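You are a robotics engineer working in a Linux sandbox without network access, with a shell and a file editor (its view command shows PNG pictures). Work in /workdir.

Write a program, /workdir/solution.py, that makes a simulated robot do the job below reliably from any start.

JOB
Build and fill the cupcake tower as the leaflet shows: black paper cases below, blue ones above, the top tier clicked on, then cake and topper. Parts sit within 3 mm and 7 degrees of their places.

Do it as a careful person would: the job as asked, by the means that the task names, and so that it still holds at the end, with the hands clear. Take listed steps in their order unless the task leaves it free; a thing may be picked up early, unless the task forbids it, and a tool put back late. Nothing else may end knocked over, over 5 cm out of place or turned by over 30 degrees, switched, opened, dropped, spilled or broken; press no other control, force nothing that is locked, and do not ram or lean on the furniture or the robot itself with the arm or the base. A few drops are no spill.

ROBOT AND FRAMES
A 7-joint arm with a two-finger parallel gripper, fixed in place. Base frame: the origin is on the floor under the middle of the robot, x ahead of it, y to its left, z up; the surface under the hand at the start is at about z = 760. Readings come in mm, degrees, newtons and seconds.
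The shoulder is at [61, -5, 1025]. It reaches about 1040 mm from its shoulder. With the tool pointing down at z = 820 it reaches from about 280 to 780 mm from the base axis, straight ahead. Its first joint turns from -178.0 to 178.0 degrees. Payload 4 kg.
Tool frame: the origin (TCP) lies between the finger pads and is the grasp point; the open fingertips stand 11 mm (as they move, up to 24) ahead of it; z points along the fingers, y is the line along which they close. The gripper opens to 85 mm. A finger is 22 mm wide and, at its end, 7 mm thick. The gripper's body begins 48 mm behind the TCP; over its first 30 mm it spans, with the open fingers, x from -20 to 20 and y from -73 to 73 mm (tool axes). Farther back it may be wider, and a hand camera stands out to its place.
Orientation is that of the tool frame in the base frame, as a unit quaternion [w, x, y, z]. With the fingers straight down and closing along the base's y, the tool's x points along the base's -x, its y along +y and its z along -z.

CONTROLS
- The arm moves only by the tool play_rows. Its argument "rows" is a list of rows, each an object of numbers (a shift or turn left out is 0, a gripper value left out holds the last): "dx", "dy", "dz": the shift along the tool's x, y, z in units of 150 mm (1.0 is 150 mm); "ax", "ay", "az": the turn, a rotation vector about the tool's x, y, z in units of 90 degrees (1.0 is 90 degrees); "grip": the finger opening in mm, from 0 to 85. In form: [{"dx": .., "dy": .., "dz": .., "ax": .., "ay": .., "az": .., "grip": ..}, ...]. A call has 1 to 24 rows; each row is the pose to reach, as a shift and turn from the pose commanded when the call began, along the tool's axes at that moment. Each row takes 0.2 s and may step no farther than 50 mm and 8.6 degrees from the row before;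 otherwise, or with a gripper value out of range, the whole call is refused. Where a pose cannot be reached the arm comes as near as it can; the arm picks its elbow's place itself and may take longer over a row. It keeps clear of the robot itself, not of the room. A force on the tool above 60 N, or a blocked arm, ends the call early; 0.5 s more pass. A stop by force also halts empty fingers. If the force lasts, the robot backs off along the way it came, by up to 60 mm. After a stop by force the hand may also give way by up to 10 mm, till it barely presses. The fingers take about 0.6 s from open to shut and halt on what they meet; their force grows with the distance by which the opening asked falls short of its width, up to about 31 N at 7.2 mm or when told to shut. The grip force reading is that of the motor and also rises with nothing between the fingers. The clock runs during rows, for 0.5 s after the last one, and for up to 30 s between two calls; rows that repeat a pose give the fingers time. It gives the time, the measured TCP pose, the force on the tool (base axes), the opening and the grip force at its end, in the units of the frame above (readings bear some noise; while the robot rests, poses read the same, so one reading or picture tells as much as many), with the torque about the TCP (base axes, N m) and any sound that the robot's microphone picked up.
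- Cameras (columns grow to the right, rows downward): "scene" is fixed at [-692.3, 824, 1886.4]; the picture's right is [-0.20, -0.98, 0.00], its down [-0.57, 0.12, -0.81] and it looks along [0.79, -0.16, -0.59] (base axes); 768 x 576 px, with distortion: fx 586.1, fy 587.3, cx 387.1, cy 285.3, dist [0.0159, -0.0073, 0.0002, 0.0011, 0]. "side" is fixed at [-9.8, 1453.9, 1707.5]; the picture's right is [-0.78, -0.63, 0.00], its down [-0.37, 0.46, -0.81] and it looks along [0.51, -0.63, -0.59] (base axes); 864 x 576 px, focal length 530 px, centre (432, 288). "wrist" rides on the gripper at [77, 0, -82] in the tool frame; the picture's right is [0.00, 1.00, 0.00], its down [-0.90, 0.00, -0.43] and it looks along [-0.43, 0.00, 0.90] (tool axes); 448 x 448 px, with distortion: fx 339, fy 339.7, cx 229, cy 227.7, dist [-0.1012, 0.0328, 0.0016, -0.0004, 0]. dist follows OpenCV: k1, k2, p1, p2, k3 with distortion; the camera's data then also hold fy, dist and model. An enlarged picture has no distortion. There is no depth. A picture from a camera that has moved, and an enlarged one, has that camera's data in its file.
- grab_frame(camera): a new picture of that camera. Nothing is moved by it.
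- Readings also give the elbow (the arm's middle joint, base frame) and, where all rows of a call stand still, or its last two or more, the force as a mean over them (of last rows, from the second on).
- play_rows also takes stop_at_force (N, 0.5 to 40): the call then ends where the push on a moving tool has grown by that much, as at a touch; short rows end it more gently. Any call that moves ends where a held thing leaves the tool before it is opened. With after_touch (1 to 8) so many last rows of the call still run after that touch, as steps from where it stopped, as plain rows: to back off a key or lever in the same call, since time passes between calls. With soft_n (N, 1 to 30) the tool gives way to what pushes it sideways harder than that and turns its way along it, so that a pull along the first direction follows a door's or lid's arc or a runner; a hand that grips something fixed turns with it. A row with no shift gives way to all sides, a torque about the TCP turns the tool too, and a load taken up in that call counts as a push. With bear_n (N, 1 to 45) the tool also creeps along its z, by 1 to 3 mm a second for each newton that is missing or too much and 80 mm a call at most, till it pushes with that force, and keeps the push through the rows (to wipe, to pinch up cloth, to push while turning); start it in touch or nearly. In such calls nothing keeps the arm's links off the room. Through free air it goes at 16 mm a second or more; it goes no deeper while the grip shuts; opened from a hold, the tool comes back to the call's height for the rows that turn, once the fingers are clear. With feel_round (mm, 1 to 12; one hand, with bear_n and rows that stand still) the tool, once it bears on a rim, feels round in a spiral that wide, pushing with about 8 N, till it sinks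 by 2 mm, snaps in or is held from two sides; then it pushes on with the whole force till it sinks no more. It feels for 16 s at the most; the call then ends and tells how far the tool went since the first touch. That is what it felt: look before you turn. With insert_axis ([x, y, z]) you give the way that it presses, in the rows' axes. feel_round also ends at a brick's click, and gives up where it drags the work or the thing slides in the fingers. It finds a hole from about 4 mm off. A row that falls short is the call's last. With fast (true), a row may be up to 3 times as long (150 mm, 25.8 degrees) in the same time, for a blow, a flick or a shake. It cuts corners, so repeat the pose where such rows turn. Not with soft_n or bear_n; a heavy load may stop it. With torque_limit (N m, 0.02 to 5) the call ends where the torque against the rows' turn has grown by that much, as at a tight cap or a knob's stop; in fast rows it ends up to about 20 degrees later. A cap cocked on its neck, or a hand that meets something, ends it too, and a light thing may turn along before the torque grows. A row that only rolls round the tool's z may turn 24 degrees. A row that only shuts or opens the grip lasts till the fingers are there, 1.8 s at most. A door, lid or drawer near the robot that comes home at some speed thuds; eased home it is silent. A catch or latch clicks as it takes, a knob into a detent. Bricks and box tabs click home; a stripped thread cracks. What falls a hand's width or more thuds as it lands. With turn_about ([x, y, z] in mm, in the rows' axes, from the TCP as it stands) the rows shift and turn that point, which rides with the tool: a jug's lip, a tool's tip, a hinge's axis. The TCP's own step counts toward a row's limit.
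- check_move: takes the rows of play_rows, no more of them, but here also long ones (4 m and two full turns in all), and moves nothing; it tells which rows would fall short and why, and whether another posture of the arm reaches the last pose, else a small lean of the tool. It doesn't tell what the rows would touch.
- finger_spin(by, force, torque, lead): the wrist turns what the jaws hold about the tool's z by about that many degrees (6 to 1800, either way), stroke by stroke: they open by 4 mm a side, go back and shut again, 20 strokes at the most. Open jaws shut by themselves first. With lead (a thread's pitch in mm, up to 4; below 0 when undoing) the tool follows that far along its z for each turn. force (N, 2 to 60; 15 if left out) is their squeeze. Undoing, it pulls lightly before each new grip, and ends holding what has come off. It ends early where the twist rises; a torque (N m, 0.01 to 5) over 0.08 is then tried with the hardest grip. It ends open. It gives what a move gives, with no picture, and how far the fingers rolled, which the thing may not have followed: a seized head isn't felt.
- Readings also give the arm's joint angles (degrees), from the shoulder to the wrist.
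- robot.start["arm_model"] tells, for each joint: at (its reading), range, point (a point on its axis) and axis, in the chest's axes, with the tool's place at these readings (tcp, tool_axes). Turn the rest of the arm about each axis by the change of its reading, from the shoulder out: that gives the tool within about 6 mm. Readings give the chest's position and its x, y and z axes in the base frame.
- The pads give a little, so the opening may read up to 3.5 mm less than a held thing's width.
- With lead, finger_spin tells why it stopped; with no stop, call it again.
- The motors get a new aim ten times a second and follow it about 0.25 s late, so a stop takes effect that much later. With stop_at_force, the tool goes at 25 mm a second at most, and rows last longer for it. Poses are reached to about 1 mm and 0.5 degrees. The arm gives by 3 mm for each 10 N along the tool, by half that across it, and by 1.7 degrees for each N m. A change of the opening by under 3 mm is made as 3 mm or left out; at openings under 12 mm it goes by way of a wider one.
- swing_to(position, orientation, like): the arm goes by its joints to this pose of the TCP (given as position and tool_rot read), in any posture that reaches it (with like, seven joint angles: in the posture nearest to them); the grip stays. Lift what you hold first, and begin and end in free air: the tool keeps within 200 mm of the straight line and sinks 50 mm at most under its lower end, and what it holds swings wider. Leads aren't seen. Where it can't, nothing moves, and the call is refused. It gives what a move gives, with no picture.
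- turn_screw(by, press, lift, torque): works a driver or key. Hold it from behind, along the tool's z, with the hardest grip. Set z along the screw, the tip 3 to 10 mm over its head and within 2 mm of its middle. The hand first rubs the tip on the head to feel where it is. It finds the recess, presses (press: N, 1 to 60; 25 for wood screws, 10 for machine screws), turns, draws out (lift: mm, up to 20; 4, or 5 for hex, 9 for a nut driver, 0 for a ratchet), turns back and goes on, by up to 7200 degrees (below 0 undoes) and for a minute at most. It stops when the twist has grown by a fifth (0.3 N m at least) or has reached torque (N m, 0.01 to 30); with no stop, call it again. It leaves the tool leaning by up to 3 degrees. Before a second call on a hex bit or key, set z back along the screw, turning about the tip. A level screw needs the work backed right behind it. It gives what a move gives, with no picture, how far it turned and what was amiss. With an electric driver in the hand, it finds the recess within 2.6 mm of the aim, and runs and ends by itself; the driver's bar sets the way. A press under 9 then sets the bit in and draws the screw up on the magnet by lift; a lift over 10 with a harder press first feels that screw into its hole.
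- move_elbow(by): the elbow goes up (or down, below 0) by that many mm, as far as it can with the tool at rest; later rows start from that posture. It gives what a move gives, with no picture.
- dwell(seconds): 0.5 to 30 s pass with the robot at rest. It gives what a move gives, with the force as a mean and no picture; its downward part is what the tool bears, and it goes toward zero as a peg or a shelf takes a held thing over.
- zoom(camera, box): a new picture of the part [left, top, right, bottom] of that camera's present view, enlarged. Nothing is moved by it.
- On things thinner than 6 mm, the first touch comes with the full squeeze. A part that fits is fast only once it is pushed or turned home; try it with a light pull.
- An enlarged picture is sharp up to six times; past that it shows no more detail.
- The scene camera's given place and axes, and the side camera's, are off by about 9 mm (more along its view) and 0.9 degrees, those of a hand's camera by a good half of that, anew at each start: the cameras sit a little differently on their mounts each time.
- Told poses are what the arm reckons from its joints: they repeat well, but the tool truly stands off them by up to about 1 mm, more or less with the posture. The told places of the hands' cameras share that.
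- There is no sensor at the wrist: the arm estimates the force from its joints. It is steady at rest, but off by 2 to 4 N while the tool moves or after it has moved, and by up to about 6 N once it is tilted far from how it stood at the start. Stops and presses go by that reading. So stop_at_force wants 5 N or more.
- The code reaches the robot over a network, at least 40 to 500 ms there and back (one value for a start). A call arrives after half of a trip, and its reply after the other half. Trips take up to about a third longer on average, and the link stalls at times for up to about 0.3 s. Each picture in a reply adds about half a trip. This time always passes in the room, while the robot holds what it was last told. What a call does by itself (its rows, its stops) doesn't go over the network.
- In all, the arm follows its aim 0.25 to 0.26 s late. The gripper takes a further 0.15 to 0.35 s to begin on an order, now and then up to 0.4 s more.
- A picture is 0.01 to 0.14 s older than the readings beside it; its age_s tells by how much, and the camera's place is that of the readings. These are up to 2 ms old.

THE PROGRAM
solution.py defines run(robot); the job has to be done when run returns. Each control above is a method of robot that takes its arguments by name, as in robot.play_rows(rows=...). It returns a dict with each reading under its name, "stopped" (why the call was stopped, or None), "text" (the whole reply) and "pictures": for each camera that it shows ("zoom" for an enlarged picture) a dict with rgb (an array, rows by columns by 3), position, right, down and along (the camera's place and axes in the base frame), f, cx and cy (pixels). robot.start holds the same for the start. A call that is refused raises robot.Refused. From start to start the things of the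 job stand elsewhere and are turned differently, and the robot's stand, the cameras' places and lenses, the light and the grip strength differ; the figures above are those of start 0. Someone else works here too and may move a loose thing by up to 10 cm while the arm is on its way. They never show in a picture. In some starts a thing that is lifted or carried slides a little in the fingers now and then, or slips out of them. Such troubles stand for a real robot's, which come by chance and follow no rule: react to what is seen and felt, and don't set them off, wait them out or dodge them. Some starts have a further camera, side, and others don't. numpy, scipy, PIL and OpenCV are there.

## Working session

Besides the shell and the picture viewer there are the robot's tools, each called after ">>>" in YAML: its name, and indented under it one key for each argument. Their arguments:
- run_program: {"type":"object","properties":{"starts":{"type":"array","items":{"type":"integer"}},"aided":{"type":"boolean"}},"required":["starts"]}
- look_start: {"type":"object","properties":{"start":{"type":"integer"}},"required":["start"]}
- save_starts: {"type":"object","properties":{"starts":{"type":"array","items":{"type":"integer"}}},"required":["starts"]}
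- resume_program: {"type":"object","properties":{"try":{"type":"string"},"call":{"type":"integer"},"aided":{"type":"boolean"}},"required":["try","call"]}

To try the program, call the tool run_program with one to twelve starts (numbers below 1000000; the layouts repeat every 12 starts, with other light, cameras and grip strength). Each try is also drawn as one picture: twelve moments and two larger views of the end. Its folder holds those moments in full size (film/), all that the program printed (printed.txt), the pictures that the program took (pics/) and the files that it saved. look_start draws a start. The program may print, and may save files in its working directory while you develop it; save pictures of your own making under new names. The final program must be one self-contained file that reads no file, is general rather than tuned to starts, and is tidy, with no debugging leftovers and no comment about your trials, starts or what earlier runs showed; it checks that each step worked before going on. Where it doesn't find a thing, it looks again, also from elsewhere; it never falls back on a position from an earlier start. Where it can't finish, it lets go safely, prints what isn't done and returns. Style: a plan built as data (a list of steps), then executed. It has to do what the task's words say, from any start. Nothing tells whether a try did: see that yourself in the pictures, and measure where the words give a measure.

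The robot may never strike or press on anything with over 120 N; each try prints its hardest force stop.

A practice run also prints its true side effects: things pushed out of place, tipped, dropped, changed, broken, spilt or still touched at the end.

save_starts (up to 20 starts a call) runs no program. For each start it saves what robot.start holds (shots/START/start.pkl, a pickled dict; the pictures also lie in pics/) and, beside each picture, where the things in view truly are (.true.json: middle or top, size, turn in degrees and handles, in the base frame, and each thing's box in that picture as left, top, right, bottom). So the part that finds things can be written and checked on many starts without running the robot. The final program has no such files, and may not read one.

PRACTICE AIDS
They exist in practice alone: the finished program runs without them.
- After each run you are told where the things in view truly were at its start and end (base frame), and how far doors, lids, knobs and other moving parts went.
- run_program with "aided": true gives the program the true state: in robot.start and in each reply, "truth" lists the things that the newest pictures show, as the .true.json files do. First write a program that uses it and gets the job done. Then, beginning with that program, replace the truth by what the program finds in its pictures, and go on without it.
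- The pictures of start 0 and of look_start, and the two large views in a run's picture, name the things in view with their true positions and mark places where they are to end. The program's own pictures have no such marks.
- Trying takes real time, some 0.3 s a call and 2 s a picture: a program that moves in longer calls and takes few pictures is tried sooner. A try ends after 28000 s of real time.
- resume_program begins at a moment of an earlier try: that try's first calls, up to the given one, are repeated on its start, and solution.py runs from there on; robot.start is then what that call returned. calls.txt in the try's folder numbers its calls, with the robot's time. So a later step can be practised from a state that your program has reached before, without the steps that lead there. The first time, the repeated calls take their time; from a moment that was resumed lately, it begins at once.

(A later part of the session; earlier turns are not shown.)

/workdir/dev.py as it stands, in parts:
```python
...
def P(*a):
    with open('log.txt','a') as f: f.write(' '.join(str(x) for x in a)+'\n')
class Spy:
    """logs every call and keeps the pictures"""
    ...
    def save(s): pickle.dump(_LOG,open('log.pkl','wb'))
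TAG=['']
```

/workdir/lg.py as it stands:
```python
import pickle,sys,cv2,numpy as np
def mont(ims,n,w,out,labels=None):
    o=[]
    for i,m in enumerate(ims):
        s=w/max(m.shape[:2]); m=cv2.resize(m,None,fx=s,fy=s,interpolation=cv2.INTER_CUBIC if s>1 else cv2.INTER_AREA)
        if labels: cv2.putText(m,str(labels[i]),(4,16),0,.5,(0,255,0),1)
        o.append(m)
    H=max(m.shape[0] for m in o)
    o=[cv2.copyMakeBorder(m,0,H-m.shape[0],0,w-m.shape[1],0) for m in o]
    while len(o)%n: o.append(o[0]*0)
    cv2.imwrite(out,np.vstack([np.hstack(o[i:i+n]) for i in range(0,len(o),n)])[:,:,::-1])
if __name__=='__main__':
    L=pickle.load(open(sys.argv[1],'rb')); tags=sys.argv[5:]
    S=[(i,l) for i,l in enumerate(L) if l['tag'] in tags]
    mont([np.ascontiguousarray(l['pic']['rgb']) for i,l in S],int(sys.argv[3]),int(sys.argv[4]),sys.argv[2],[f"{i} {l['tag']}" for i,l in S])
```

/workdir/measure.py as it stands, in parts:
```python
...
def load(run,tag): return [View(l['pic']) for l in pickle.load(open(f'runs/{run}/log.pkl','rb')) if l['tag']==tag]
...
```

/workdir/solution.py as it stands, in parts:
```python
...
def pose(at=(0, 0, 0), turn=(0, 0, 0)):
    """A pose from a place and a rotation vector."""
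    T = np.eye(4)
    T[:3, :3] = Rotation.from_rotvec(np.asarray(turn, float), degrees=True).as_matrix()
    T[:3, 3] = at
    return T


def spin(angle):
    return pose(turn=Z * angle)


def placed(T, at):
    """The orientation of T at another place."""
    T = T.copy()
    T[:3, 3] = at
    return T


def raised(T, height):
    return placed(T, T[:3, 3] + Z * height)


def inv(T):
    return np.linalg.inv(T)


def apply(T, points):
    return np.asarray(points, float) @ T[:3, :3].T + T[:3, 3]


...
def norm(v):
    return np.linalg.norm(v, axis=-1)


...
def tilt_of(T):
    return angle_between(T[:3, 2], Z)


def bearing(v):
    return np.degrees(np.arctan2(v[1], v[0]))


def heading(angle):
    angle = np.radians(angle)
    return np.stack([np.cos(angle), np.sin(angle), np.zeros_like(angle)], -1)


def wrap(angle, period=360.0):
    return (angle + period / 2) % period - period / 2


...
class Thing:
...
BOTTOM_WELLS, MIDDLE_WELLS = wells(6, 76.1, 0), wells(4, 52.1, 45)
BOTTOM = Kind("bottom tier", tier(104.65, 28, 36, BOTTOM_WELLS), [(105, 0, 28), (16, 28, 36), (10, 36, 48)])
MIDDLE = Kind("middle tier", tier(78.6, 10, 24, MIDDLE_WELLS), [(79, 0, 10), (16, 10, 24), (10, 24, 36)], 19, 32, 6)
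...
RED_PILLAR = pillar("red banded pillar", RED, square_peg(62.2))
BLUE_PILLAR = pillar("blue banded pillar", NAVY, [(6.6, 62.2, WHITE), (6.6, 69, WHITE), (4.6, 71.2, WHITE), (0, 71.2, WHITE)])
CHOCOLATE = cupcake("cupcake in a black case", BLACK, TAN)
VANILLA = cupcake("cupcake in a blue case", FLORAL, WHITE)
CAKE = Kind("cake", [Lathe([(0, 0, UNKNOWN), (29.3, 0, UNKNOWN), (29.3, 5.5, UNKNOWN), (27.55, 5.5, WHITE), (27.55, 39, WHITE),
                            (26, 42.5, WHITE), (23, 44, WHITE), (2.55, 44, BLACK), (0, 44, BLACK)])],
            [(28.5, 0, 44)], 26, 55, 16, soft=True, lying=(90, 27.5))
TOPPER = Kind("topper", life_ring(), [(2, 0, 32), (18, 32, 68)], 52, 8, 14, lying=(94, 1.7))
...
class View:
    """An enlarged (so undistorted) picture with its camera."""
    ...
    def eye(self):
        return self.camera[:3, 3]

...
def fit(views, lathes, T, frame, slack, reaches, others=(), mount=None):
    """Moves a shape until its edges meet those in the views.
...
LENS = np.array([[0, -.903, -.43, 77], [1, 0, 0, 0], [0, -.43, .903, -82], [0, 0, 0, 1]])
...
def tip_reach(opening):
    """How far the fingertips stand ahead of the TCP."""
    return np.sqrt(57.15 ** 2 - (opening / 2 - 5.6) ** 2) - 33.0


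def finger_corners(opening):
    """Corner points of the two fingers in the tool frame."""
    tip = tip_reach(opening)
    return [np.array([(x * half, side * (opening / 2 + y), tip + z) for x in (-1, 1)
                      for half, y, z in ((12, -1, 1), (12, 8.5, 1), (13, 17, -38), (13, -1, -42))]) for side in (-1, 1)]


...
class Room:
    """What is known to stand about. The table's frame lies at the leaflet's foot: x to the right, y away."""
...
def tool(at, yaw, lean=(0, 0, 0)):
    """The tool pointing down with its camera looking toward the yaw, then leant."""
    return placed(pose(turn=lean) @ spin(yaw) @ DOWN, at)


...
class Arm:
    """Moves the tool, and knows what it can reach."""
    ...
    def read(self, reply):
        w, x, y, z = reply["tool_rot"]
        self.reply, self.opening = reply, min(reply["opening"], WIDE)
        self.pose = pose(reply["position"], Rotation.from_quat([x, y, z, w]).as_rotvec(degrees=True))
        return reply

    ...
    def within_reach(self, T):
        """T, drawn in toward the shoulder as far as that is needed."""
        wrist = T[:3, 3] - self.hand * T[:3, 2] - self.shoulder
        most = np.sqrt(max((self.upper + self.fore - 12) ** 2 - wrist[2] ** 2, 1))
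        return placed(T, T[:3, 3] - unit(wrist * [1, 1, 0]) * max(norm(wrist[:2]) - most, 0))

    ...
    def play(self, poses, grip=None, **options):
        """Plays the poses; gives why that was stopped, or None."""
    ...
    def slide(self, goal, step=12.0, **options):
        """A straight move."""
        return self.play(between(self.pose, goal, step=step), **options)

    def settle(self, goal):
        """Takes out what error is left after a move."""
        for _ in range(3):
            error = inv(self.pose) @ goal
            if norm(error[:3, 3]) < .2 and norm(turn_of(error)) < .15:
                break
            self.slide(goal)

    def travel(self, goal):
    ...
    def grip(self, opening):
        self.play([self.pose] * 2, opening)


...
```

View /workdir/start0/pics/000_scene.png

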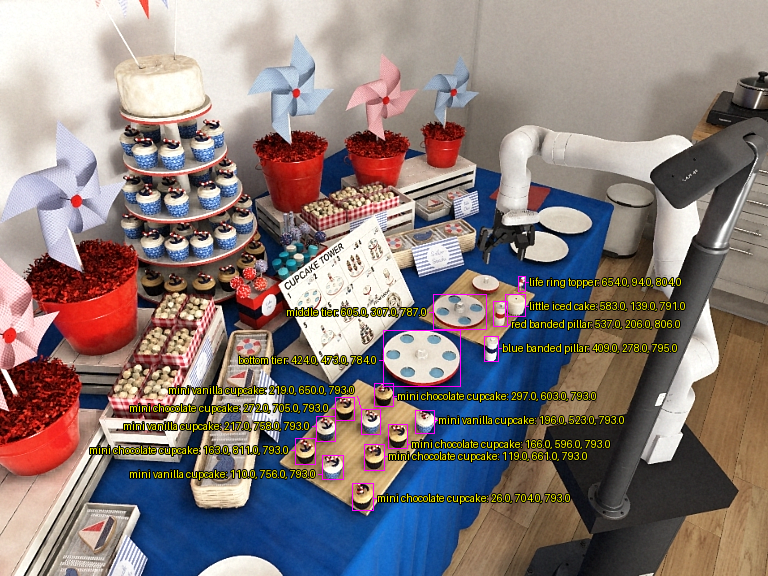

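```bash
cd /workdir && python3 lg.py runs/006_start14/log.pkl v/a.png 5 330 cal survey && python3 -c "
import pickle
L=pickle.load(open('runs/006_start14/log.pkl','rb'))
for t in L[7]['truth']: print(t)
" | head -20; cat runs/006_start14/log.txt | tail -12
```

```text
{'name': 'bottom tier', 'centre': [492.0, 411.0, 784.0], 'size': [208.0, 208.0, 48.0], 'yaw': -43.0, 'tilt': 0, 'foot_top_z': [760.0, 808.0]}
{'name': 'mini chocolate cupcake', 'centre': [177.0, 581.0, 793.0], 'size': [45.0, 45.0, 48.0], 'yaw': -140.0, 'tilt': 0, 'foot_top_z': [769.0, 817.0]}
{'name': 'mini chocolate cupcake', 'centre': [329.0, 623.0, 793.0], 'size': [45.0, 45.0, 48.0], 'yaw': 144.0, 'tilt': 0, 'foot_top_z': [769.0, 817.0]}
{'name': 'mini chocolate cupcake', 'centre': [227.0, 642.0, 793.0], 'size': [45.0, 45.0, 48.0], 'yaw': -76.0, 'tilt': 0, 'foot_top_z': [769.0, 817.0]}
{'name': 'mini chocolate cupcake', 'centre': [369.0, 539.0, 793.0], 'size': [45.0, 45.0, 48.0], 'yaw': 13.0, 'tilt': 0, 'foot_top_z': [769.0, 817.0]}
{'name': 'mini chocolate cupcake', 'centre': [75.0, 629.0, 793.0], 'size': [45.0, 45.0, 48.0], 'yaw': 81.0, 'tilt': 0, 'foot_top_z': [769.0, 817.0]}
{'name': 'mini chocolate cupcake', 'centre': [227.0, 535.0, 793.0], 'size': [45.0, 45.0, 48.0], 'yaw': -35.0, 'tilt': 0, 'foot_top_z': [769.0, 817.0]}
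{'name': 'mini vanilla cupcake', 'centre': [281.0, 696.0, 793.0], 'size': [45.0, 45.0, 48.0], 'yaw': -68.0, 'tilt': 0, 'foot_top_z': [769.0, 817.0]}
{'name': 'mini vanilla cupcake', 'centre': [146.0, 788.0, 781.0], 'size': [45.0, 45.0, 48.0], 'yaw': 88.0, 'tilt': 81, 'foot_top_z': [751.0, 810.0]}
{'name': 'mini vanilla cupcake', 'centre': [123.0, 701.0, 793.0], 'size': [45.0, 45.0, 48.0], 'yaw': -157.0, 'tilt': 0, 'foot_top_z': [769.0, 817.0]}
{'name': 'mini vanilla cupcake', 'centre': [323.0, 470.0, 793.0], 'size': [45.0, 45.0, 48.0], 'yaw': -29.0, 'tilt': 0, 'foot_top_z': [769.0, 817.0]}
{'name': 'red banded pillar', 'centre': [541.0, 192.0, 806.0], 'size': [32.0, 32.0, 74.0], 'yaw': 51.0, 'tilt': 0, 'foot_top_z': [769.0, 843.0]}
{'name': 'blue banded pillar', 'centre': [605.0, 123.0, 804.0], 'size': [32.0, 32.0, 71.0], 'yaw': -48.0, 'tilt': 0, 'foot_top_z': [769.0, 840.0]}
{'name': 'middle tier', 'centre': [685.0, 220.0, 787.0], 'size': [156.0, 156.0, 36.0], 'yaw': -48.0, 'tilt': 0, 'foot_top_z': [769.0, 805.0]}
{'name': 'little iced cake', 'centre': [695.0, 78.0, 791.0], 'size': [55.0, 55.0, 44.0], 'yaw': -48.0, 'tilt': 0, 'foot_top_z': [769.0, 813.0]}
{'name': 'life ring topper', 'centre': [724.0, 5.0, 804.0], 'size': [36.0, 8.0, 68.0], 'yaw': -48.0, 'tilt': 3, 'foot_top_z': [770.0, 838.0]}
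  #18 pic 8 survey [0, 0, 448, 448]
  #19 play 5   24.1 [169.1, 620.4, 1071.8] j [79, 52, -4, 20, 3, 108, -128] F [-0.7, -0.1, 1.6] o 85.2 0.0  
  #20 pic 9 survey [0, 0, 448, 448]
  #21 play 22   29.3 [304.7, 527.3, 1069.9] j [55, 42, -28, 44, 19, 97, 15] F [-0.2, -0.2, 1.0] o 85.2 0.2  
  #22 play 7   31.3 [348.1, 495.7, 1069.4] j [46, 42, -36, 47, 24, 96, 60] F [0.1, 0.0, 0.5] o 85.2 0.1  
  #23 pic 10 survey [0, 0, 448, 448]
  #24 play 7   33.4 [481.3, 348.2, 1071.3] j [23, 38, -39, 54, 23, 94, 79] F [0.1, -0.3, 1.1] o 85.2 0.0  
  #25 pic 11 survey [0, 0, 448, 448]
  #26 play 7   35.6 [614.8, 198.7, 1069.1] j [8, 45, -37, 41, 26, 100, 101] F [-0.8, 0.8, 0.6] o 85.2 0.0  
  #27 pic 12 survey [0, 0, 448, 448]
  #28 play 5   37.3 [685.7, 68.1, 1069.6] j [0, 54, -34, 21, 28, 108, 119] F [-0.6, 0.3, -0.4] o 85.2 0.0  
  #29 pic 13 survey [0, 0, 448, 448]
```

View /workdir/v/a.png

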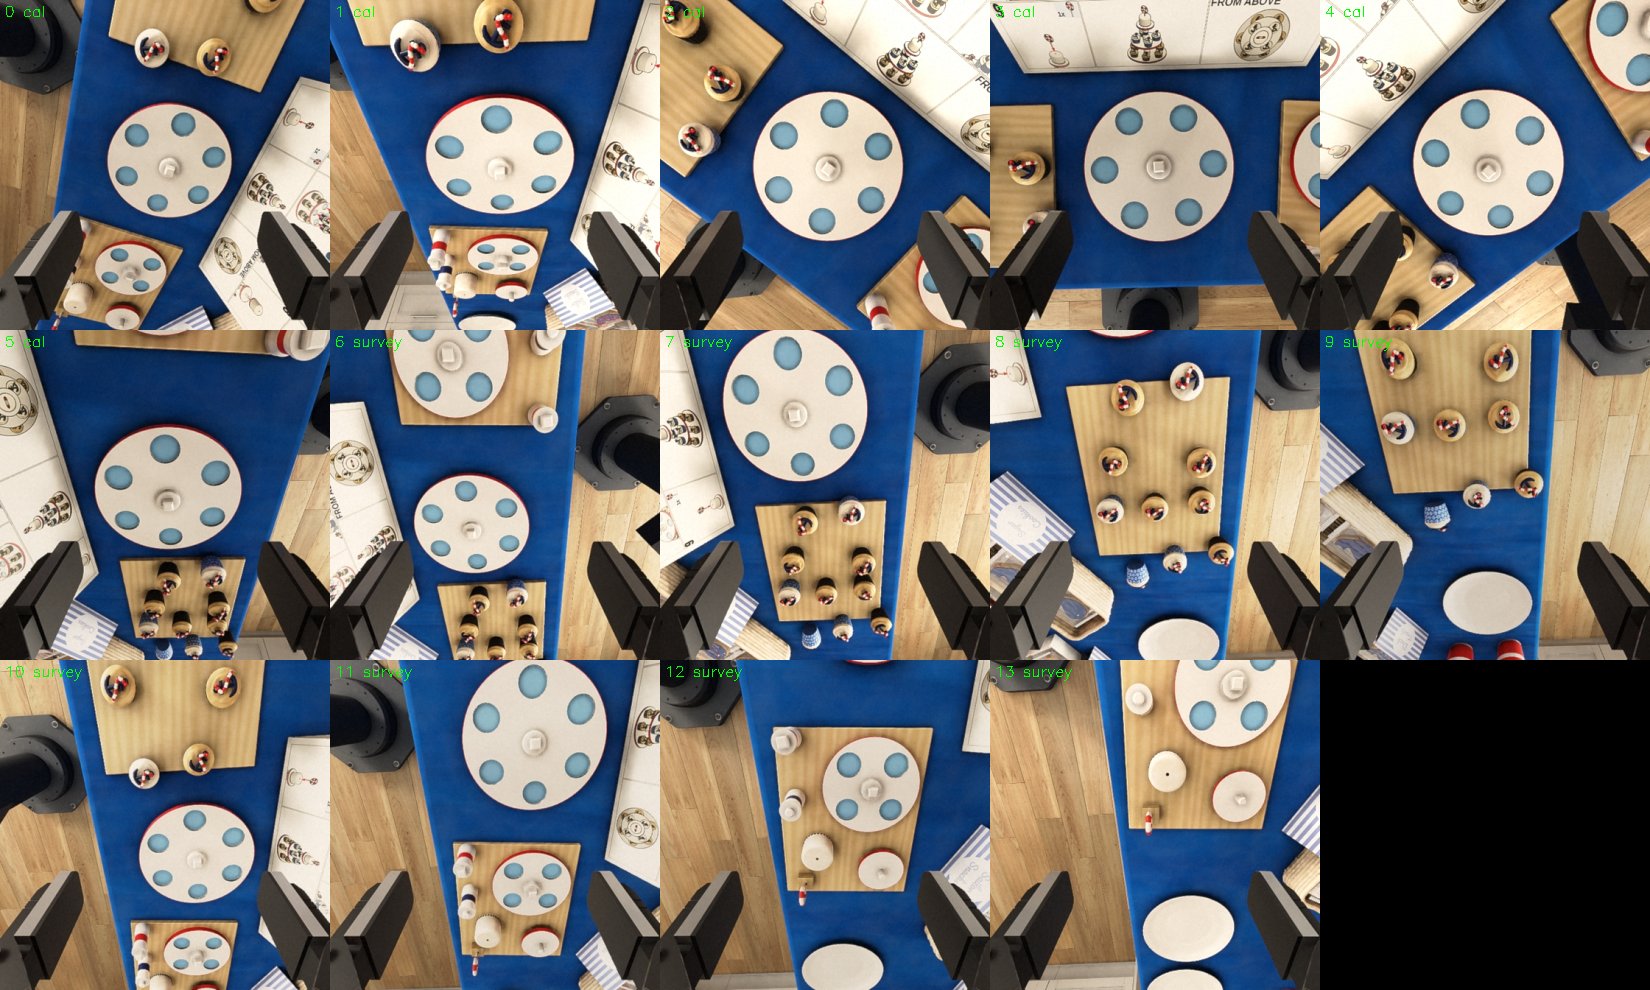

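```bash
cd /workdir && cat > build.py <<'EOF'
import glob,sys
s=''.join(open(f).read() for f in sorted(glob.glob('/workdir/src/*.py')))
for f in sys.argv[1:]: s+='\n\n'+open(f).read()
open('/workdir/solution.py','w').write(s.rstrip()+'\n')
EOF
cat > exp2.py <<'EOF'
def run(robot):
    robot=Spy(robot); room=Room(); arm=Arm(robot,room)
    TT=robot.start['truth']; T={t['name']:t for t in TT}
    B=np.array(T['bottom tier']['centre'])*[1,1,0]+Z*760
    az=bearing(B-arm.shoulder); mount=np.eye(4)
    def shot(tag,about=None,radius=0):
        TAG[0]=tag; box=[0,0,448,448]
        if about is not None:
            p=apply(inv(arm.pose@LENS@mount),about); c=226+335*p[:2]/p[2]; h=np.clip(339*radius/p[2],38,224); c=np.clip(c,h,448-h)
            box=[int(c[0]-h),int(c[1]-h),int(c[0]-h)+int(2*h),int(c[1]-h)+int(2*h)]
        return View(robot.zoom(camera='wrist',box=box)['pictures']['zoom'],mount,[apply(arm.pose,c) for c in finger_corners(arm.opening)])
    def aim(target,dist,yaw,pitch):
        R=tool((0,0,0),yaw,heading(yaw-90)*pitch); C=R@LENS
        return placed(R,target-dist*C[:3,2]-C[:3,3])
    def thing(name,kind,i=0):
        t=[t for t in TT if t['name']==name][i]
        return Thing(kind,pose([*t['centre'][:2],t['foot_top_z'][0]],Z*t['yaw']))
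    def sh(T): return f'{T[:3,3].round(1)} yaw {bearing(T[:3,0]):.1f} tilt {tilt_of(T):.1f}'
    def pick(th,yaw,grips):
        k=th.kind
        G=tool(apply(th.pose,Z*(k.hold-k.dip+tip_reach(k.width))),yaw)
        arm.travel(raised(G,75)); arm.grip(min(k.width+22,85))
        v=shot('hover',th.middle,k.size*1.3)
        S,met,_=fit([v],k.lathes,th.pose,th.pose,[5,5,.3,0,0,3*(k is MIDDLE)],(6,3,1.5,1)); P(k.name,'fit',sh(S),met,'truth',sh(th.pose)); th.pose=S
        G=tool(apply(th.pose,Z*(k.hold-k.dip+tip_reach(k.width))),yaw)
        arm.slide(raised(G,25)); arm.slide(G,stop_at_force=8); arm.settle(G)
        for g in grips: arm.grip(g); arm.play([arm.pose]*3)
        rel=inv(arm.pose)@th.pose
        arm.slide(raised(G,40),step=8)
        v=shot('held',apply(arm.pose@rel,Z*k.height/2),k.size*1.2)
        S,met,_=fit([v],k.lathes,arm.pose@rel,arm.pose,[2,.5,2,1,4,3*(k is MIDDLE)],(4,2,1)); 
        P('  in hand',sh(rel),'fit',sh(inv(arm.pose)@S),met)
        arm.load=Thing(k,rel); room.things.remove(th)
    def over(seat,h=25):
        G=seat@inv(arm.load.pose); arm.travel(raised(G,h+20)); arm.slide(raised(G,h)); arm.settle(raised(G,h)); shot('over',seat[:3,3]+Z*20,60); return G
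    def release(G):
        P('  left to go',(arm.pose[:3,3]-G[:3,3]).round(1))
        th=Thing(arm.load.kind,G@arm.load.pose); arm.grip(min(th.kind.width+14,85)); arm.play([arm.pose]*2); arm.load=None; arm.slide(raised(G,70)); room.things.append(th)
        v=shot('after',th.middle,th.kind.size*1.3)
        S,met,_=fit([v],th.kind.lathes,th.pose,th.pose,[2,2,1,1,1,3*(th.kind is MIDDLE)],(4,2,1),[t for t in room.things if t is not th and t.seated]); P('  placed',sh(S),met,'seat',sh(th.pose)); th.seated=True
        return th
    try:
        V=[]
        for dy,pitch,dist in ((-70,0,400),(-90,15,340),(-140,-20,330),(-180,-25,330),(-220,-10,330),(-270,10,340)):
            G=arm.within_reach(aim(B+Z*28,dist,az+dy,pitch)); arm.travel(G); V.append(shot('cal'))
        F=pose(B,Z*T['bottom tier']['yaw'])
        F,met,mount=fit(V,BOTTOM.lathes,F,F,[10,10,10,0,0,5],(14,8,4,2,1.2),mount=np.eye(4)); P('tier',sh(F),met)
        y0=bearing(F[:3,0])
        red,blue,mid,cake,topper=thing('red banded pillar',RED_PILLAR),thing('blue banded pillar',BLUE_PILLAR),thing('middle tier',MIDDLE),thing('little iced cake',CAKE),thing('life ring topper',TOPPER)
        ch=[thing('mini chocolate cupcake',CHOCOLATE,i) for i in range(6)]; va=[thing('mini vanilla cupcake',VANILLA,i) for i in range(4)]
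        room.things+=[Thing(BOTTOM,F,True),red,blue,mid,cake,topper,*ch,*va]
        def near(seat,yaw,period=90):
            cur=bearing(-(seat@inv(arm.load.pose))[:3,0]); return seat@spin(period*round(wrap(yaw-cur)/period))
        pick(red,180,[0])
        G=over(near(F@pose(Z*36),az+180),16); arm.slide(raised(G,-2),stop_at_force=6); robot.dwell(seconds=.5); red=release(G)
        c=min(ch,key=lambda t:norm(t.middle-B))
        pick(c,az+180,[49,45,49,44.5,49,44,49,44.5])
        G=over(near(F@pose(BOTTOM_WELLS[4]+Z*23),y0+240+180,1),10); arm.slide(raised(G,.3),step=4); robot.dwell(seconds=.5); release(G)
        pick(mid,180,[0])
        G=over(near(red.pose@pose(Z*62.2),az+180),16); arm.slide(raised(G,-2),stop_at_force=6); robot.dwell(seconds=.5); mid=release(G)
        pick(blue,180,[0])
        G=over(near(mid.pose@pose(Z*24),az+180)@spin(40),16); arm.slide(raised(G,-2),stop_at_force=6); robot.dwell(seconds=.5)
        P('  left to go',(arm.pose[:3,3]-G[:3,3]).round(1))
        for i in range(8):
            arm.play([arm.pose@spin(a) for a in (2.5,5,7.5,10)],bear_n=5); P('  twist',i,(arm.pose[:3,3]-G[:3,3]).round(1),round(bearing(arm.pose[:3,0])-bearing(G[:3,0]),1),arm.reply['ft_torque'])
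            if arm.pose[2,3]-G[2,3]<2: break
        release(placed(arm.pose,G[:3,3]))
    except Trouble as e: P('TROUBLE',e); print('TROUBLE',e)
    finally: robot.save()
EOF
python3 build.py dev.py exp2.py
```

```text
(no output)
```

>>> run_program:
  starts: [0]
  aided: true

```text
start 0: the program ran to its end; ended at 183 s after 134 calls; force stops 0; side effects: none; picture: runs/007_start0/film.png
truly, at the start (base frame, mm): bottom tier middle [424.0, 473.0, 784.0], turned -43.0 degrees; mini chocolate cupcake middle [163.0, 811.0, 793.0], turned -79.0 degrees; mini chocolate cupcake middle [272.0, 705.0, 793.0], turned -42.0 degrees; mini chocolate cupcake middle [119.0, 661.0, 793.0], turned -17.0 degrees; mini chocolate cupcake middle [297.0, 603.0, 793.0], turned 36.0 degrees; mini chocolate cupcake middle [26.0, 704.0, 793.0], turned 47.0 degrees; mini chocolate cupcake middle [166.0, 596.0, 793.0], turned -34.0 degrees; mini vanilla cupcake middle [217.0, 758.0, 793.0], turned -67.0 degrees; mini vanilla cupcake middle [110.0, 756.0, 793.0], turned -30.0 degrees; mini vanilla cupcake middle [219.0, 650.0, 793.0], turned -63.0 degrees; mini vanilla cupcake middle [196.0, 523.0, 793.0], turned 65.0 degrees; red banded pillar middle [537.0, 206.0, 806.0], turned 37.0 degrees; blue banded pillar middle [409.0, 278.0, 795.0], turned 32.0 degrees; middle tier middle [605.0, 307.0, 787.0], turned -46.0 degrees; little iced cake middle [583.0, 139.0, 791.0], turned 9.0 degrees; life ring topper middle [654.0, 94.0, 804.0], turned -46.0 degrees
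truly, at the end (base frame, mm): bottom tier middle [424.0, 473.0, 784.0], turned -43.0 degrees; mini chocolate cupcake middle [163.0, 811.0, 793.0], turned -79.0 degrees; mini chocolate cupcake middle [272.0, 705.0, 793.0], turned -42.0 degrees; mini chocolate cupcake middle [119.0, 661.0, 793.0], turned -17.0 degrees; mini chocolate cupcake middle [297.0, 603.0, 793.0], turned 36.0 degrees; mini chocolate cupcake middle [26.0, 704.0, 793.0], turned 47.0 degrees; mini chocolate cupcake middle [166.0, 596.0, 793.0], turned -34.0 degrees; mini vanilla cupcake middle [217.0, 758.0, 793.0], turned -67.0 degrees; mini vanilla cupcake middle [110.0, 756.0, 793.0], turned -30.0 degrees; mini vanilla cupcake middle [219.0, 650.0, 793.0], turned -63.0 degrees; mini vanilla cupcake middle [196.0, 523.0, 793.0], turned 65.0 degrees; red banded pillar middle [424.0, 473.0, 833.0], turned 45.0 degrees; blue banded pillar middle [424.0, 473.0, 917.0], turned 39.0 degrees; middle tier middle [424.0, 473.0, 876.0], turned 42.0 degrees; little iced cake middle [583.0, 139.0, 791.0], turned 9.0 degrees; life ring topper middle [653.0, 95.0, 804.0], turned -46.0 degrees
```

```bash
cd /workdir && sed -e 's/j \[[^]]*\]//' runs/007_start0/log.txt | sed -n '14,200p' | cut -c1-170; python3 lg.py runs/007_start0/log.pkl v/a.png 4 400 hover held over after
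```

```text
  #13 play 8   21.1 [536.4, 206.2, 907.1]  F [-2.2, 1.6, -2.3] o 85.1 0.0  
  #14 play 2 g=54.0  22.8 [536.7, 206.1, 907.3]  F [-3.0, 1.8, -2.5] o 54.4 0.1  ['mean force: [-2.79, 1.86, -2.52]']
  #15 pic 6 hover [134, 111, 324, 301]
red banded pillar fit [537.2 206.4 769. ] yaw 37.0 tilt 0.0 1.0 truth [537. 206. 769.] yaw 37.0 tilt 0.0
  #16 play 5   24.8 [537.4, 205.6, 857.1]  F [-0.8, 1.9, -2.8] o 54.4 0.0  
  #17 play 3  {'stop_at_force': 8} 26.4 [537.2, 207.4, 831.8]  F [-2.6, 2.2, -0.6] o 54.1 0.0  
  #18 play 1   27.3 [537.3, 206.0, 832.3]  F [-2.5, 2.2, -0.8] o 54.1 0.1  
  #19 play 1   28.2 [537.5, 206.9, 832.6]  F [-2.0, 1.8, -0.7] o 54.4 0.1  
  #20 play 1   29.2 [537.4, 205.4, 831.7]  F [-2.7, 0.7, -0.8] o 54.1 0.0  
  #21 play 2 g=0.0  31.6 [537.6, 206.3, 831.6]  F [-2.5, 1.2, -1.3] o 31.4 30.5  ['mean force: [-2.27, 1.14, -1.38]']
  #22 play 3   32.9 [537.6, 206.3, 831.6]  F [-2.4, 1.0, -1.2] o 31.4 31.0  ['mean force: [-2.41, 1.1, -1.18]']
  #23 play 6   34.7 [537.1, 206.1, 872.8]  F [-1.0, 1.2, -2.1] o 31.4 30.9  
  #24 pic 7 held [93, 151, 369, 427]
  in hand [-0.4 -0.1 62.6] yaw -36.7 tilt 180.0 fit [-0.   0.  62.8] yaw -36.7 tilt 179.7 0.8235294117647058
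  #25 play 15   38.8 [422.7, 472.3, 894.5]  F [-1.3, 1.7, -1.3] o 31.4 30.8  
  #26 play 2   39.8 [424.1, 472.7, 875.4]  F [-1.4, 3.4, -2.2] o 31.4 30.5  
  #27 play 1   40.7 [423.9, 473.1, 875.7]  F [-1.7, 2.6, -2.9] o 31.4 30.6  
  #28 play 1   41.6 [424.2, 473.4, 874.4]  F [-1.2, 2.4, -2.6] o 31.4 30.7  
  #29 play 1   42.5 [423.8, 472.1, 874.5]  F [-1.9, 2.7, -3.0] o 31.4 30.1  
  #30 pic 8 over [92, 107, 365, 380]
  #31 play 2  {'stop_at_force': 6} 44.1 [424.0, 473.0, 858.7]  F [-1.6, 1.1, 0.8] o 31.4 30.8  
  #32 dwel 0  {'seconds': 0.5} 45.3 [424.0, 473.0, 858.7]  F [-1.3, 1.1, 0.7] o 31.4 30.6  ['mean force: [-1.49, 1.1, 0.86]']
  left to go [ 0.2  0.2 -0.1]
  #33 play 2 g=46.0  46.8 [423.4, 473.3, 857.0]  F [-1.0, 1.3, -2.1] o 45.4 0.0  ['mean force: [-1.29, 1.24, -0.7]']
  #34 play 2   47.9 [423.4, 473.3, 857.2]  F [-1.3, 1.3, -2.1] o 45.4 0.0  ['mean force: [-1.13, 1.36, -2.09]']
  #35 play 6   49.7 [423.8, 472.5, 929.3]  F [-1.5, 0.8, -1.3] o 45.4 0.1  
  #36 pic 9 after [132, 114, 327, 309]
  placed [423.3 472.7 796. ] yaw 47.5 tilt 0.3 1.0 seat [423.4 472.9 796.2] yaw 47.5 tilt 0.0
  #37 play 7   52.2 [296.3, 602.4, 877.7]  F [-0.9, 0.8, -3.7] o 45.4 0.2  
  #38 play 2 g=67.5  53.6 [296.2, 602.5, 878.4]  F [-1.8, 1.1, -2.6] o 67.5 0.1  ['mean force: [-1.75, 1.1, -2.48]']
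  #39 pic 10 hover [137, 127, 323, 313]
cupcake in a black case fit [297.  603.1 769. ] yaw 36.0 tilt 0.0 0.8666666666666667 truth [297. 603. 769.] yaw 36.0 tilt 0.0
  #40 play 5   55.6 [297.0, 603.0, 829.1]  F [-1.1, 1.4, -3.6] o 67.5 0.1  
  #41 play 3  {'stop_at_force': 8} 57.3 [297.2, 603.0, 805.1]  F [-0.6, 0.9, -1.1] o 67.5 0.0  
  #42 play 1   58.2 [297.0, 603.6, 804.0]  F [-1.3, 1.4, -0.2] o 67.5 0.0  
  #43 play 1   59.1 [296.2, 602.3, 803.6]  F [-1.0, 0.7, -1.1] o 67.5 0.1  
  #44 play 1   60.0 [297.2, 604.0, 806.0]  F [-1.5, 1.2, -1.1] o 67.8 0.1  
  #45 play 2 g=49.0  61.4 [297.2, 604.0, 805.7]  F [-1.3, 1.4, -1.1] o 48.6 0.1  ['mean force: [-1.41, 1.46, -0.98]']
  #46 play 3   62.7 [297.2, 604.0, 805.7]  F [-1.2, 1.4, -1.1] o 48.6 0.0  ['mean force: [-1.39, 1.48, -0.96]']
  #47 play 2 g=45.0  64.3 [297.2, 604.0, 805.7]  F [-1.4, 1.5, -0.9] o 44.8 0.1  ['mean force: [-1.4, 1.5, -0.95]']
  #48 play 3   65.6 [297.2, 604.0, 805.7]  F [-1.5, 1.4, -1.0] o 44.8 0.0  ['mean force: [-1.4, 1.55, -0.97]']
  #49 play 2 g=49.0  66.9 [297.2, 603.9, 805.7]  F [-1.3, 1.4, -0.7] o 48.6 0.0  ['mean force: [-1.41, 1.57, -0.95]']
  #50 play 3   68.2 [297.2, 604.0, 805.7]  F [-1.4, 1.6, -1.0] o 48.6 0.0  ['mean force: [-1.44, 1.52, -0.97]']
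  #51 play 2 g=44.5  69.4 [297.1, 604.0, 805.7]  F [-1.5, 1.5, -0.9] o 44.8 0.0  ['mean force: [-1.45, 1.51, -0.95]']
  #52 play 3   70.7 [297.1, 604.0, 805.7]  F [-1.5, 1.3, -0.9] o 44.8 0.1  ['mean force: [-1.43, 1.54, -0.94]']
  #53 play 2 g=49.0  72.0 [297.1, 604.0, 805.7]  F [-1.5, 1.6, -0.8] o 48.6 0.1  ['mean force: [-1.43, 1.53, -0.95]']
  #54 play 3   73.2 [297.1, 603.9, 805.7]  F [-1.3, 1.5, -0.7] o 48.6 0.0  ['mean force: [-1.44, 1.52, -0.95]']
  #55 play 2 g=44.0  74.6 [297.1, 603.9, 805.7]  F [-1.3, 1.5, -1.0] o 44.2 0.6  ['mean force: [-1.43, 1.48, -0.93]']
  #56 play 3   75.8 [297.1, 603.9, 805.7]  F [-1.7, 1.4, -0.9] o 44.2 0.1  ['mean force: [-1.42, 1.48, -0.98]']
  #57 play 2 g=49.0  77.3 [297.1, 603.9, 805.7]  F [-1.6, 1.4, -1.0] o 48.6 0.0  ['mean force: [-1.48, 1.57, -1.02]']
  #58 play 3   78.6 [297.1, 604.0, 805.7]  F [-1.6, 1.7, -1.0] o 48.6 0.0  ['mean force: [-1.52, 1.6, -0.99]']
  #59 play 2 g=44.5  79.9 [297.1, 604.0, 805.7]  F [-1.5, 1.7, -1.0] o 44.8 0.1  ['mean force: [-1.51, 1.57, -0.97]']
  #60 play 3   81.2 [297.1, 604.0, 805.7]  F [-1.6, 1.6, -0.9] o 44.8 0.1  ['mean force: [-1.5, 1.57, -0.97]']
  #61 play 5   82.8 [297.6, 602.6, 844.7]  F [-1.3, 2.4, -3.1] o 44.8 0.1  
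  #62 pic 11 held [94, 168, 373, 447]
  in hand [-1.1  0.4 36.7] yaw 16.6 tilt 179.5 fit [-3.9  0.8 36.1] yaw 16.6 tilt 177.4 0.24050632911392406
  #63 play 22   88.2 [346.5, 462.6, 849.6]  F [-0.6, 1.8, -0.9] o 44.8 0.2  
  #64 play 2   89.3 [349.9, 449.1, 849.2]  F [-2.3, 1.9, -2.3] o 44.8 0.0  
  #65 play 2   90.4 [350.0, 449.6, 830.2]  F [-2.3, 2.3, -1.9] o 44.8 0.1  
  #66 play 1   91.3 [350.5, 449.5, 830.2]  F [-3.3, 2.1, -2.8] o 44.8 0.1  
  #67 play 1   92.2 [349.8, 449.1, 829.7]  F [-2.4, 2.1, -2.4] o 44.8 0.1  
  #68 play 1   93.1 [349.9, 449.0, 829.6]  F [-1.9, 1.4, -1.5] o 44.8 0.0  
  #69 pic 12 over [63, 109, 401, 447]
  #70 play 3   94.7 [351.0, 449.3, 820.6]  F [-1.3, 3.0, -1.7] o 44.8 0.0  
  #71 dwel 0  {'seconds': 0.5} 95.9 [351.1, 449.3, 820.7]  F [-1.3, 3.0, -1.4] o 44.8 0.1  ['mean force: [-1.31, 2.98, -1.51]']
  left to go [ 0.8 -0.   0.7]
  #72 play 2 g=59.5  97.4 [351.1, 449.3, 820.8]  F [-1.4, 2.9, -1.5] o 60.2 0.1  ['mean force: [-1.48, 2.93, -1.65]']
  #73 play 2   98.5 [351.0, 449.3, 820.7]  F [-1.5, 2.9, -1.6] o 60.2 0.2  ['mean force: [-1.53, 2.92, -1.61]']
  #74 play 6   100.3 [350.1, 448.8, 890.1]  F [-2.1, 3.5, -0.4] o 60.2 0.0  
  #75 pic 13 after [138, 132, 326, 320]
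  placed [349.5 449.3 783.1] yaw -179.5 tilt 0.1 0.234375 seat [350.9 449.9 783.2] yaw -179.5 tilt 0.0
  #76 play 1   101.6 [350.0, 449.2, 915.3]  F [-1.5, 2.8, -2.0] o 60.2 0.1  
  #77 play 22   106.7 [525.8, 352.0, 914.2]  F [-3.0, 1.2, -1.9] o 60.2 0.1  
  #78 play 10   109.4 [604.7, 307.4, 915.6]  F [-0.9, 5.4, -2.3] o 60.2 0.1  
  #79 play 2   110.5 [605.2, 307.0, 880.3]  F [0.6, 1.7, -0.2] o 60.2 0.1  
  #80 play 2 g=54.0  111.8 [605.4, 306.4, 880.3]  F [0.6, 1.7, 0.1] o 54.1 0.0  ['mean force: [0.64, 1.7, -0.14]']
  #81 pic 14 hover [30, 15, 426, 411]
middle tier fit [605.1 307.  768.7] yaw -45.9 tilt 0.0 0.9204737732656514 truth [605. 307. 769.] yaw -46.0 tilt 0.0
  #82 play 5   113.8 [604.8, 307.1, 829.4]  F [-1.6, 2.1, 0.0] o 54.1 0.0  
  #83 play 3  {'stop_at_force': 8} 115.5 [604.9, 307.1, 804.9]  F [-1.6, 1.3, -2.1] o 54.1 0.0  
  #84 play 1   116.4 [605.1, 307.3, 805.4]  F [-1.7, 1.6, -2.2] o 54.1 0.1  
  #85 play 1   117.3 [605.3, 306.8, 804.6]  F [-0.9, 1.4, -3.0] o 54.1 0.0  
  #86 play 1   118.1 [605.5, 306.6, 804.7]  F [-0.8, 0.6, -3.1] o 54.1 0.0  
  #87 play 2 g=0.0  120.1 [605.0, 307.3, 805.3]  F [-1.0, 0.4, -2.0] o 32.0 31.0  ['mean force: [-0.25, 0.69, -2.2]']
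  #88 play 3   121.4 [605.1, 307.4, 805.3]  F [-1.8, 1.1, -0.1] o 32.0 30.6  ['mean force: [-1.25, 0.63, -0.99]']
  #89 play 5   123.1 [605.6, 306.2, 845.2]  F [-1.0, 3.4, -3.2] o 32.0 30.9  
  #90 pic 15 held [0, 0, 448, 448]
  in hand [-0.2  0.3 36.6] yaw 45.6 tilt 179.6 fit [ 0.2 -0.1 36.5] yaw 45.7 tilt 179.3 0.8638132295719845
  #91 play 5   125.2 [605.8, 305.7, 930.5]  F [-2.9, 2.6, -2.6] o 32.0 30.5  
  #92 play 15   129.0 [422.9, 474.2, 931.3]  F [-2.2, 2.5, -3.5] o 32.0 31.2  
  #93 play 2   130.1 [423.1, 471.6, 911.4]  F [-3.0, 0.9, -2.4] o 32.0 31.1  
  #94 play 1   131.0 [423.9, 474.0, 911.6]  F [-2.9, 0.5, -2.5] o 32.0 31.2  
  #95 play 1   131.9 [422.2, 472.6, 909.6]  F [-2.4, 1.7, -2.1] o 32.0 30.5  
  #96 play 1   132.7 [422.7, 472.9, 912.1]  F [-2.2, 2.2, -3.4] o 32.0 30.9  
  #97 pic 16 over [72, 115, 393, 436]
  #98 play 2  {'stop_at_force': 6} 134.5 [423.2, 472.6, 894.2]  F [-2.7, 0.9, 0.3] o 32.0 31.2  
  #99 dwel 0  {'seconds': 0.5} 135.7 [423.3, 472.7, 894.2]  F [-2.6, 1.0, 0.4] o 32.0 30.6  ['mean force: [-2.69, 0.94, 0.43]']
  left to go [ 0.2 -0.2 -0.8]
  #100 play 2 g=46.0  137.1 [423.5, 472.6, 892.8]  F [-2.3, 1.6, -1.0] o 46.1 0.2  ['mean force: [-2.35, 1.4, -0.72]']
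  #101 play 2   138.2 [423.5, 472.6, 892.7]  F [-2.2, 1.5, -1.1] o 46.1 0.1  ['mean force: [-2.2, 1.62, -1.06]']
  #102 play 7   140.3 [422.1, 473.1, 965.4]  F [0.3, 1.5, -1.1] o 46.1 0.1  
  #103 pic 17 after [29, 15, 433, 419]
  placed [422.9 472.9 857.7] yaw 47.4 tilt 0.2 0.8719851576994434 seat [423.4 472.9 858.4] yaw 47.5 tilt 0.0
  #104 play 16   144.7 [409.7, 277.4, 898.1]  F [-1.0, 1.1, 0.0] o 46.1 0.1  
  #105 play 2 g=54.0  146.2 [409.7, 277.6, 897.9]  F [-1.1, 0.7, -0.6] o 54.1 0.0  ['mean force: [-1.35, 0.9, -0.36]']
  #106 pic 18 hover [137, 116, 319, 298]
blue banded pillar fit [409.3 278.2 759.9] yaw 32.0 tilt 0.0 1.0 truth [409. 278. 760.] yaw 32.0 tilt 0.0
  #107 play 5   148.3 [409.1, 278.3, 848.0]  F [-1.2, 1.2, -1.3] o 54.1 0.0  
  #108 play 3  {'stop_at_force': 8} 150.0 [409.3, 278.2, 823.3]  F [-1.0, 1.4, -0.7] o 54.1 0.0  
  #109 play 1   150.9 [409.4, 278.3, 822.7]  F [-1.7, 1.7, -0.8] o 54.1 0.2  
  #110 play 1   151.8 [409.2, 278.1, 823.6]  F [-2.7, 1.4, -0.6] o 54.1 0.0  
  #111 play 1   152.7 [409.2, 278.1, 822.8]  F [-2.9, 1.5, -0.6] o 54.1 0.0  
  #112 play 2 g=0.0  154.4 [409.2, 278.6, 822.7]  F [-3.5, 1.2, -1.4] o 31.7 30.9  ['mean force: [-3.31, 1.39, -1.36]']
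  #113 play 3   155.7 [409.2, 278.6, 822.7]  F [-3.4, 1.4, -1.5] o 31.7 31.0  ['mean force: [-3.5, 1.36, -1.56]']
  #114 play 6   157.6 [409.3, 277.5, 863.1]  F [-2.0, 2.9, -1.4] o 31.7 30.8  
  #115 pic 19 held [100, 153, 364, 417]
  in hand [-0.1  0.1 62.8] yaw -32.1 tilt 179.7 fit [ 0.6 -0.  62.6] yaw -32.1 tilt 179.6 0.8451612903225807
  #116 play 6   159.8 [408.8, 277.6, 981.3]  F [-1.5, 3.0, -3.4] o 31.7 30.8  
  #117 play 10   162.5 [422.4, 473.3, 981.8]  F [-1.8, 2.4, -1.3] o 30.7 30.9  
  #118 play 2   163.6 [422.9, 472.5, 960.6]  F [-2.1, 1.8, -1.7] o 30.7 30.8  
  #119 play 1   164.4 [423.7, 473.0, 961.4]  F [-2.0, 0.7, -2.7] o 30.7 31.2  
  #120 play 1   165.3 [422.4, 473.0, 961.3]  F [-2.3, 0.8, -2.9] o 30.7 31.0  
  #121 play 1   166.2 [423.8, 472.8, 961.5]  F [-3.0, 1.0, -2.6] o 30.7 30.2  
  #122 pic 20 over [93, 107, 365, 379]
  #123 play 2  {'stop_at_force': 6} 167.9 [422.7, 473.4, 956.2]  F [-2.9, 2.6, -0.1] o 30.7 31.1 stopped in row 2: the force on the tool changed by as much as was asked; 
  #124 dwel 0  {'seconds': 0.5} 169.0 [422.7, 473.4, 956.2]  F [-3.0, 2.6, -0.2] o 30.7 31.2  ['mean force: [-2.97, 2.62, -0.15]']
  left to go [-0.3  0.4 11.1]
  #125 play 4  {'bear_n': 5} 170.5 [423.2, 473.7, 956.2]  F [-3.2, 0.9, 2.9] o 30.7 30.8  
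  twist 0 [ 0.2  0.7 11.1] -9.5 [-0.29, -0.12, -0.03]
  #126 play 4  {'bear_n': 5} 172.0 [423.0, 473.7, 955.9]  F [-2.8, 0.7, 6.0] o 30.7 31.1  
  twist 1 [-0.   0.7 10.8] -19.7 [-0.21, -0.17, -0.04]
  #127 play 4  {'bear_n': 5} 173.5 [423.5, 473.6, 955.7]  F [-4.0, 1.4, 2.8] o 30.7 30.5  
  twist 2 [ 0.5  0.6 10.6] -29.8 [-0.31, -0.4, -0.11]
  #128 play 4  {'bear_n': 5} 175.0 [423.5, 473.4, 955.2]  F [-2.1, 3.3, 3.6] o 30.7 30.9  
  twist 3 [ 0.5  0.4 10.1] -39.8 [-0.62, 0.15, -0.13]
  #129 play 4  {'bear_n': 5} 176.5 [423.1, 472.9, 950.0]  F [-1.5, 1.0, -0.8] o 30.7 30.6  
  twist 4 [ 0.1 -0.1  4.9] -49.8 [-0.31, -0.05, -0.02]
  #130 play 4  {'bear_n': 5} 178.0 [424.0, 473.4, 944.3]  F [-2.2, -0.7, 4.2] o 30.7 30.9  
  twist 5 [ 1.   0.4 -0.8] -59.8 [-0.16, -0.03, -0.09]
  left to go [ 1.   0.4 -0.8]
  #131 play 2 g=46.0  179.8 [424.0, 473.2, 944.4]  F [-1.7, 0.1, -3.1] o 46.4 0.1  ['mean force: [-1.59, 0.19, -2.92]']
  #132 play 2   180.9 [424.0, 473.3, 944.4]  F [-1.3, 0.1, -3.1] o 46.4 0.2  ['mean force: [-1.54, 0.16, -3.07]']
  #133 play 6   182.8 [422.4, 473.1, 1009.8]  F [-1.5, 1.9, -2.3] o 46.4 0.1  
  #134 pic 21 after [134, 118, 326, 310]
  placed [423.8 473.  881.9] yaw 27.8 tilt 0.1 0.9577464788732394 seat [423.9 472.9 882.4] yaw 27.8 tilt 0.8
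```

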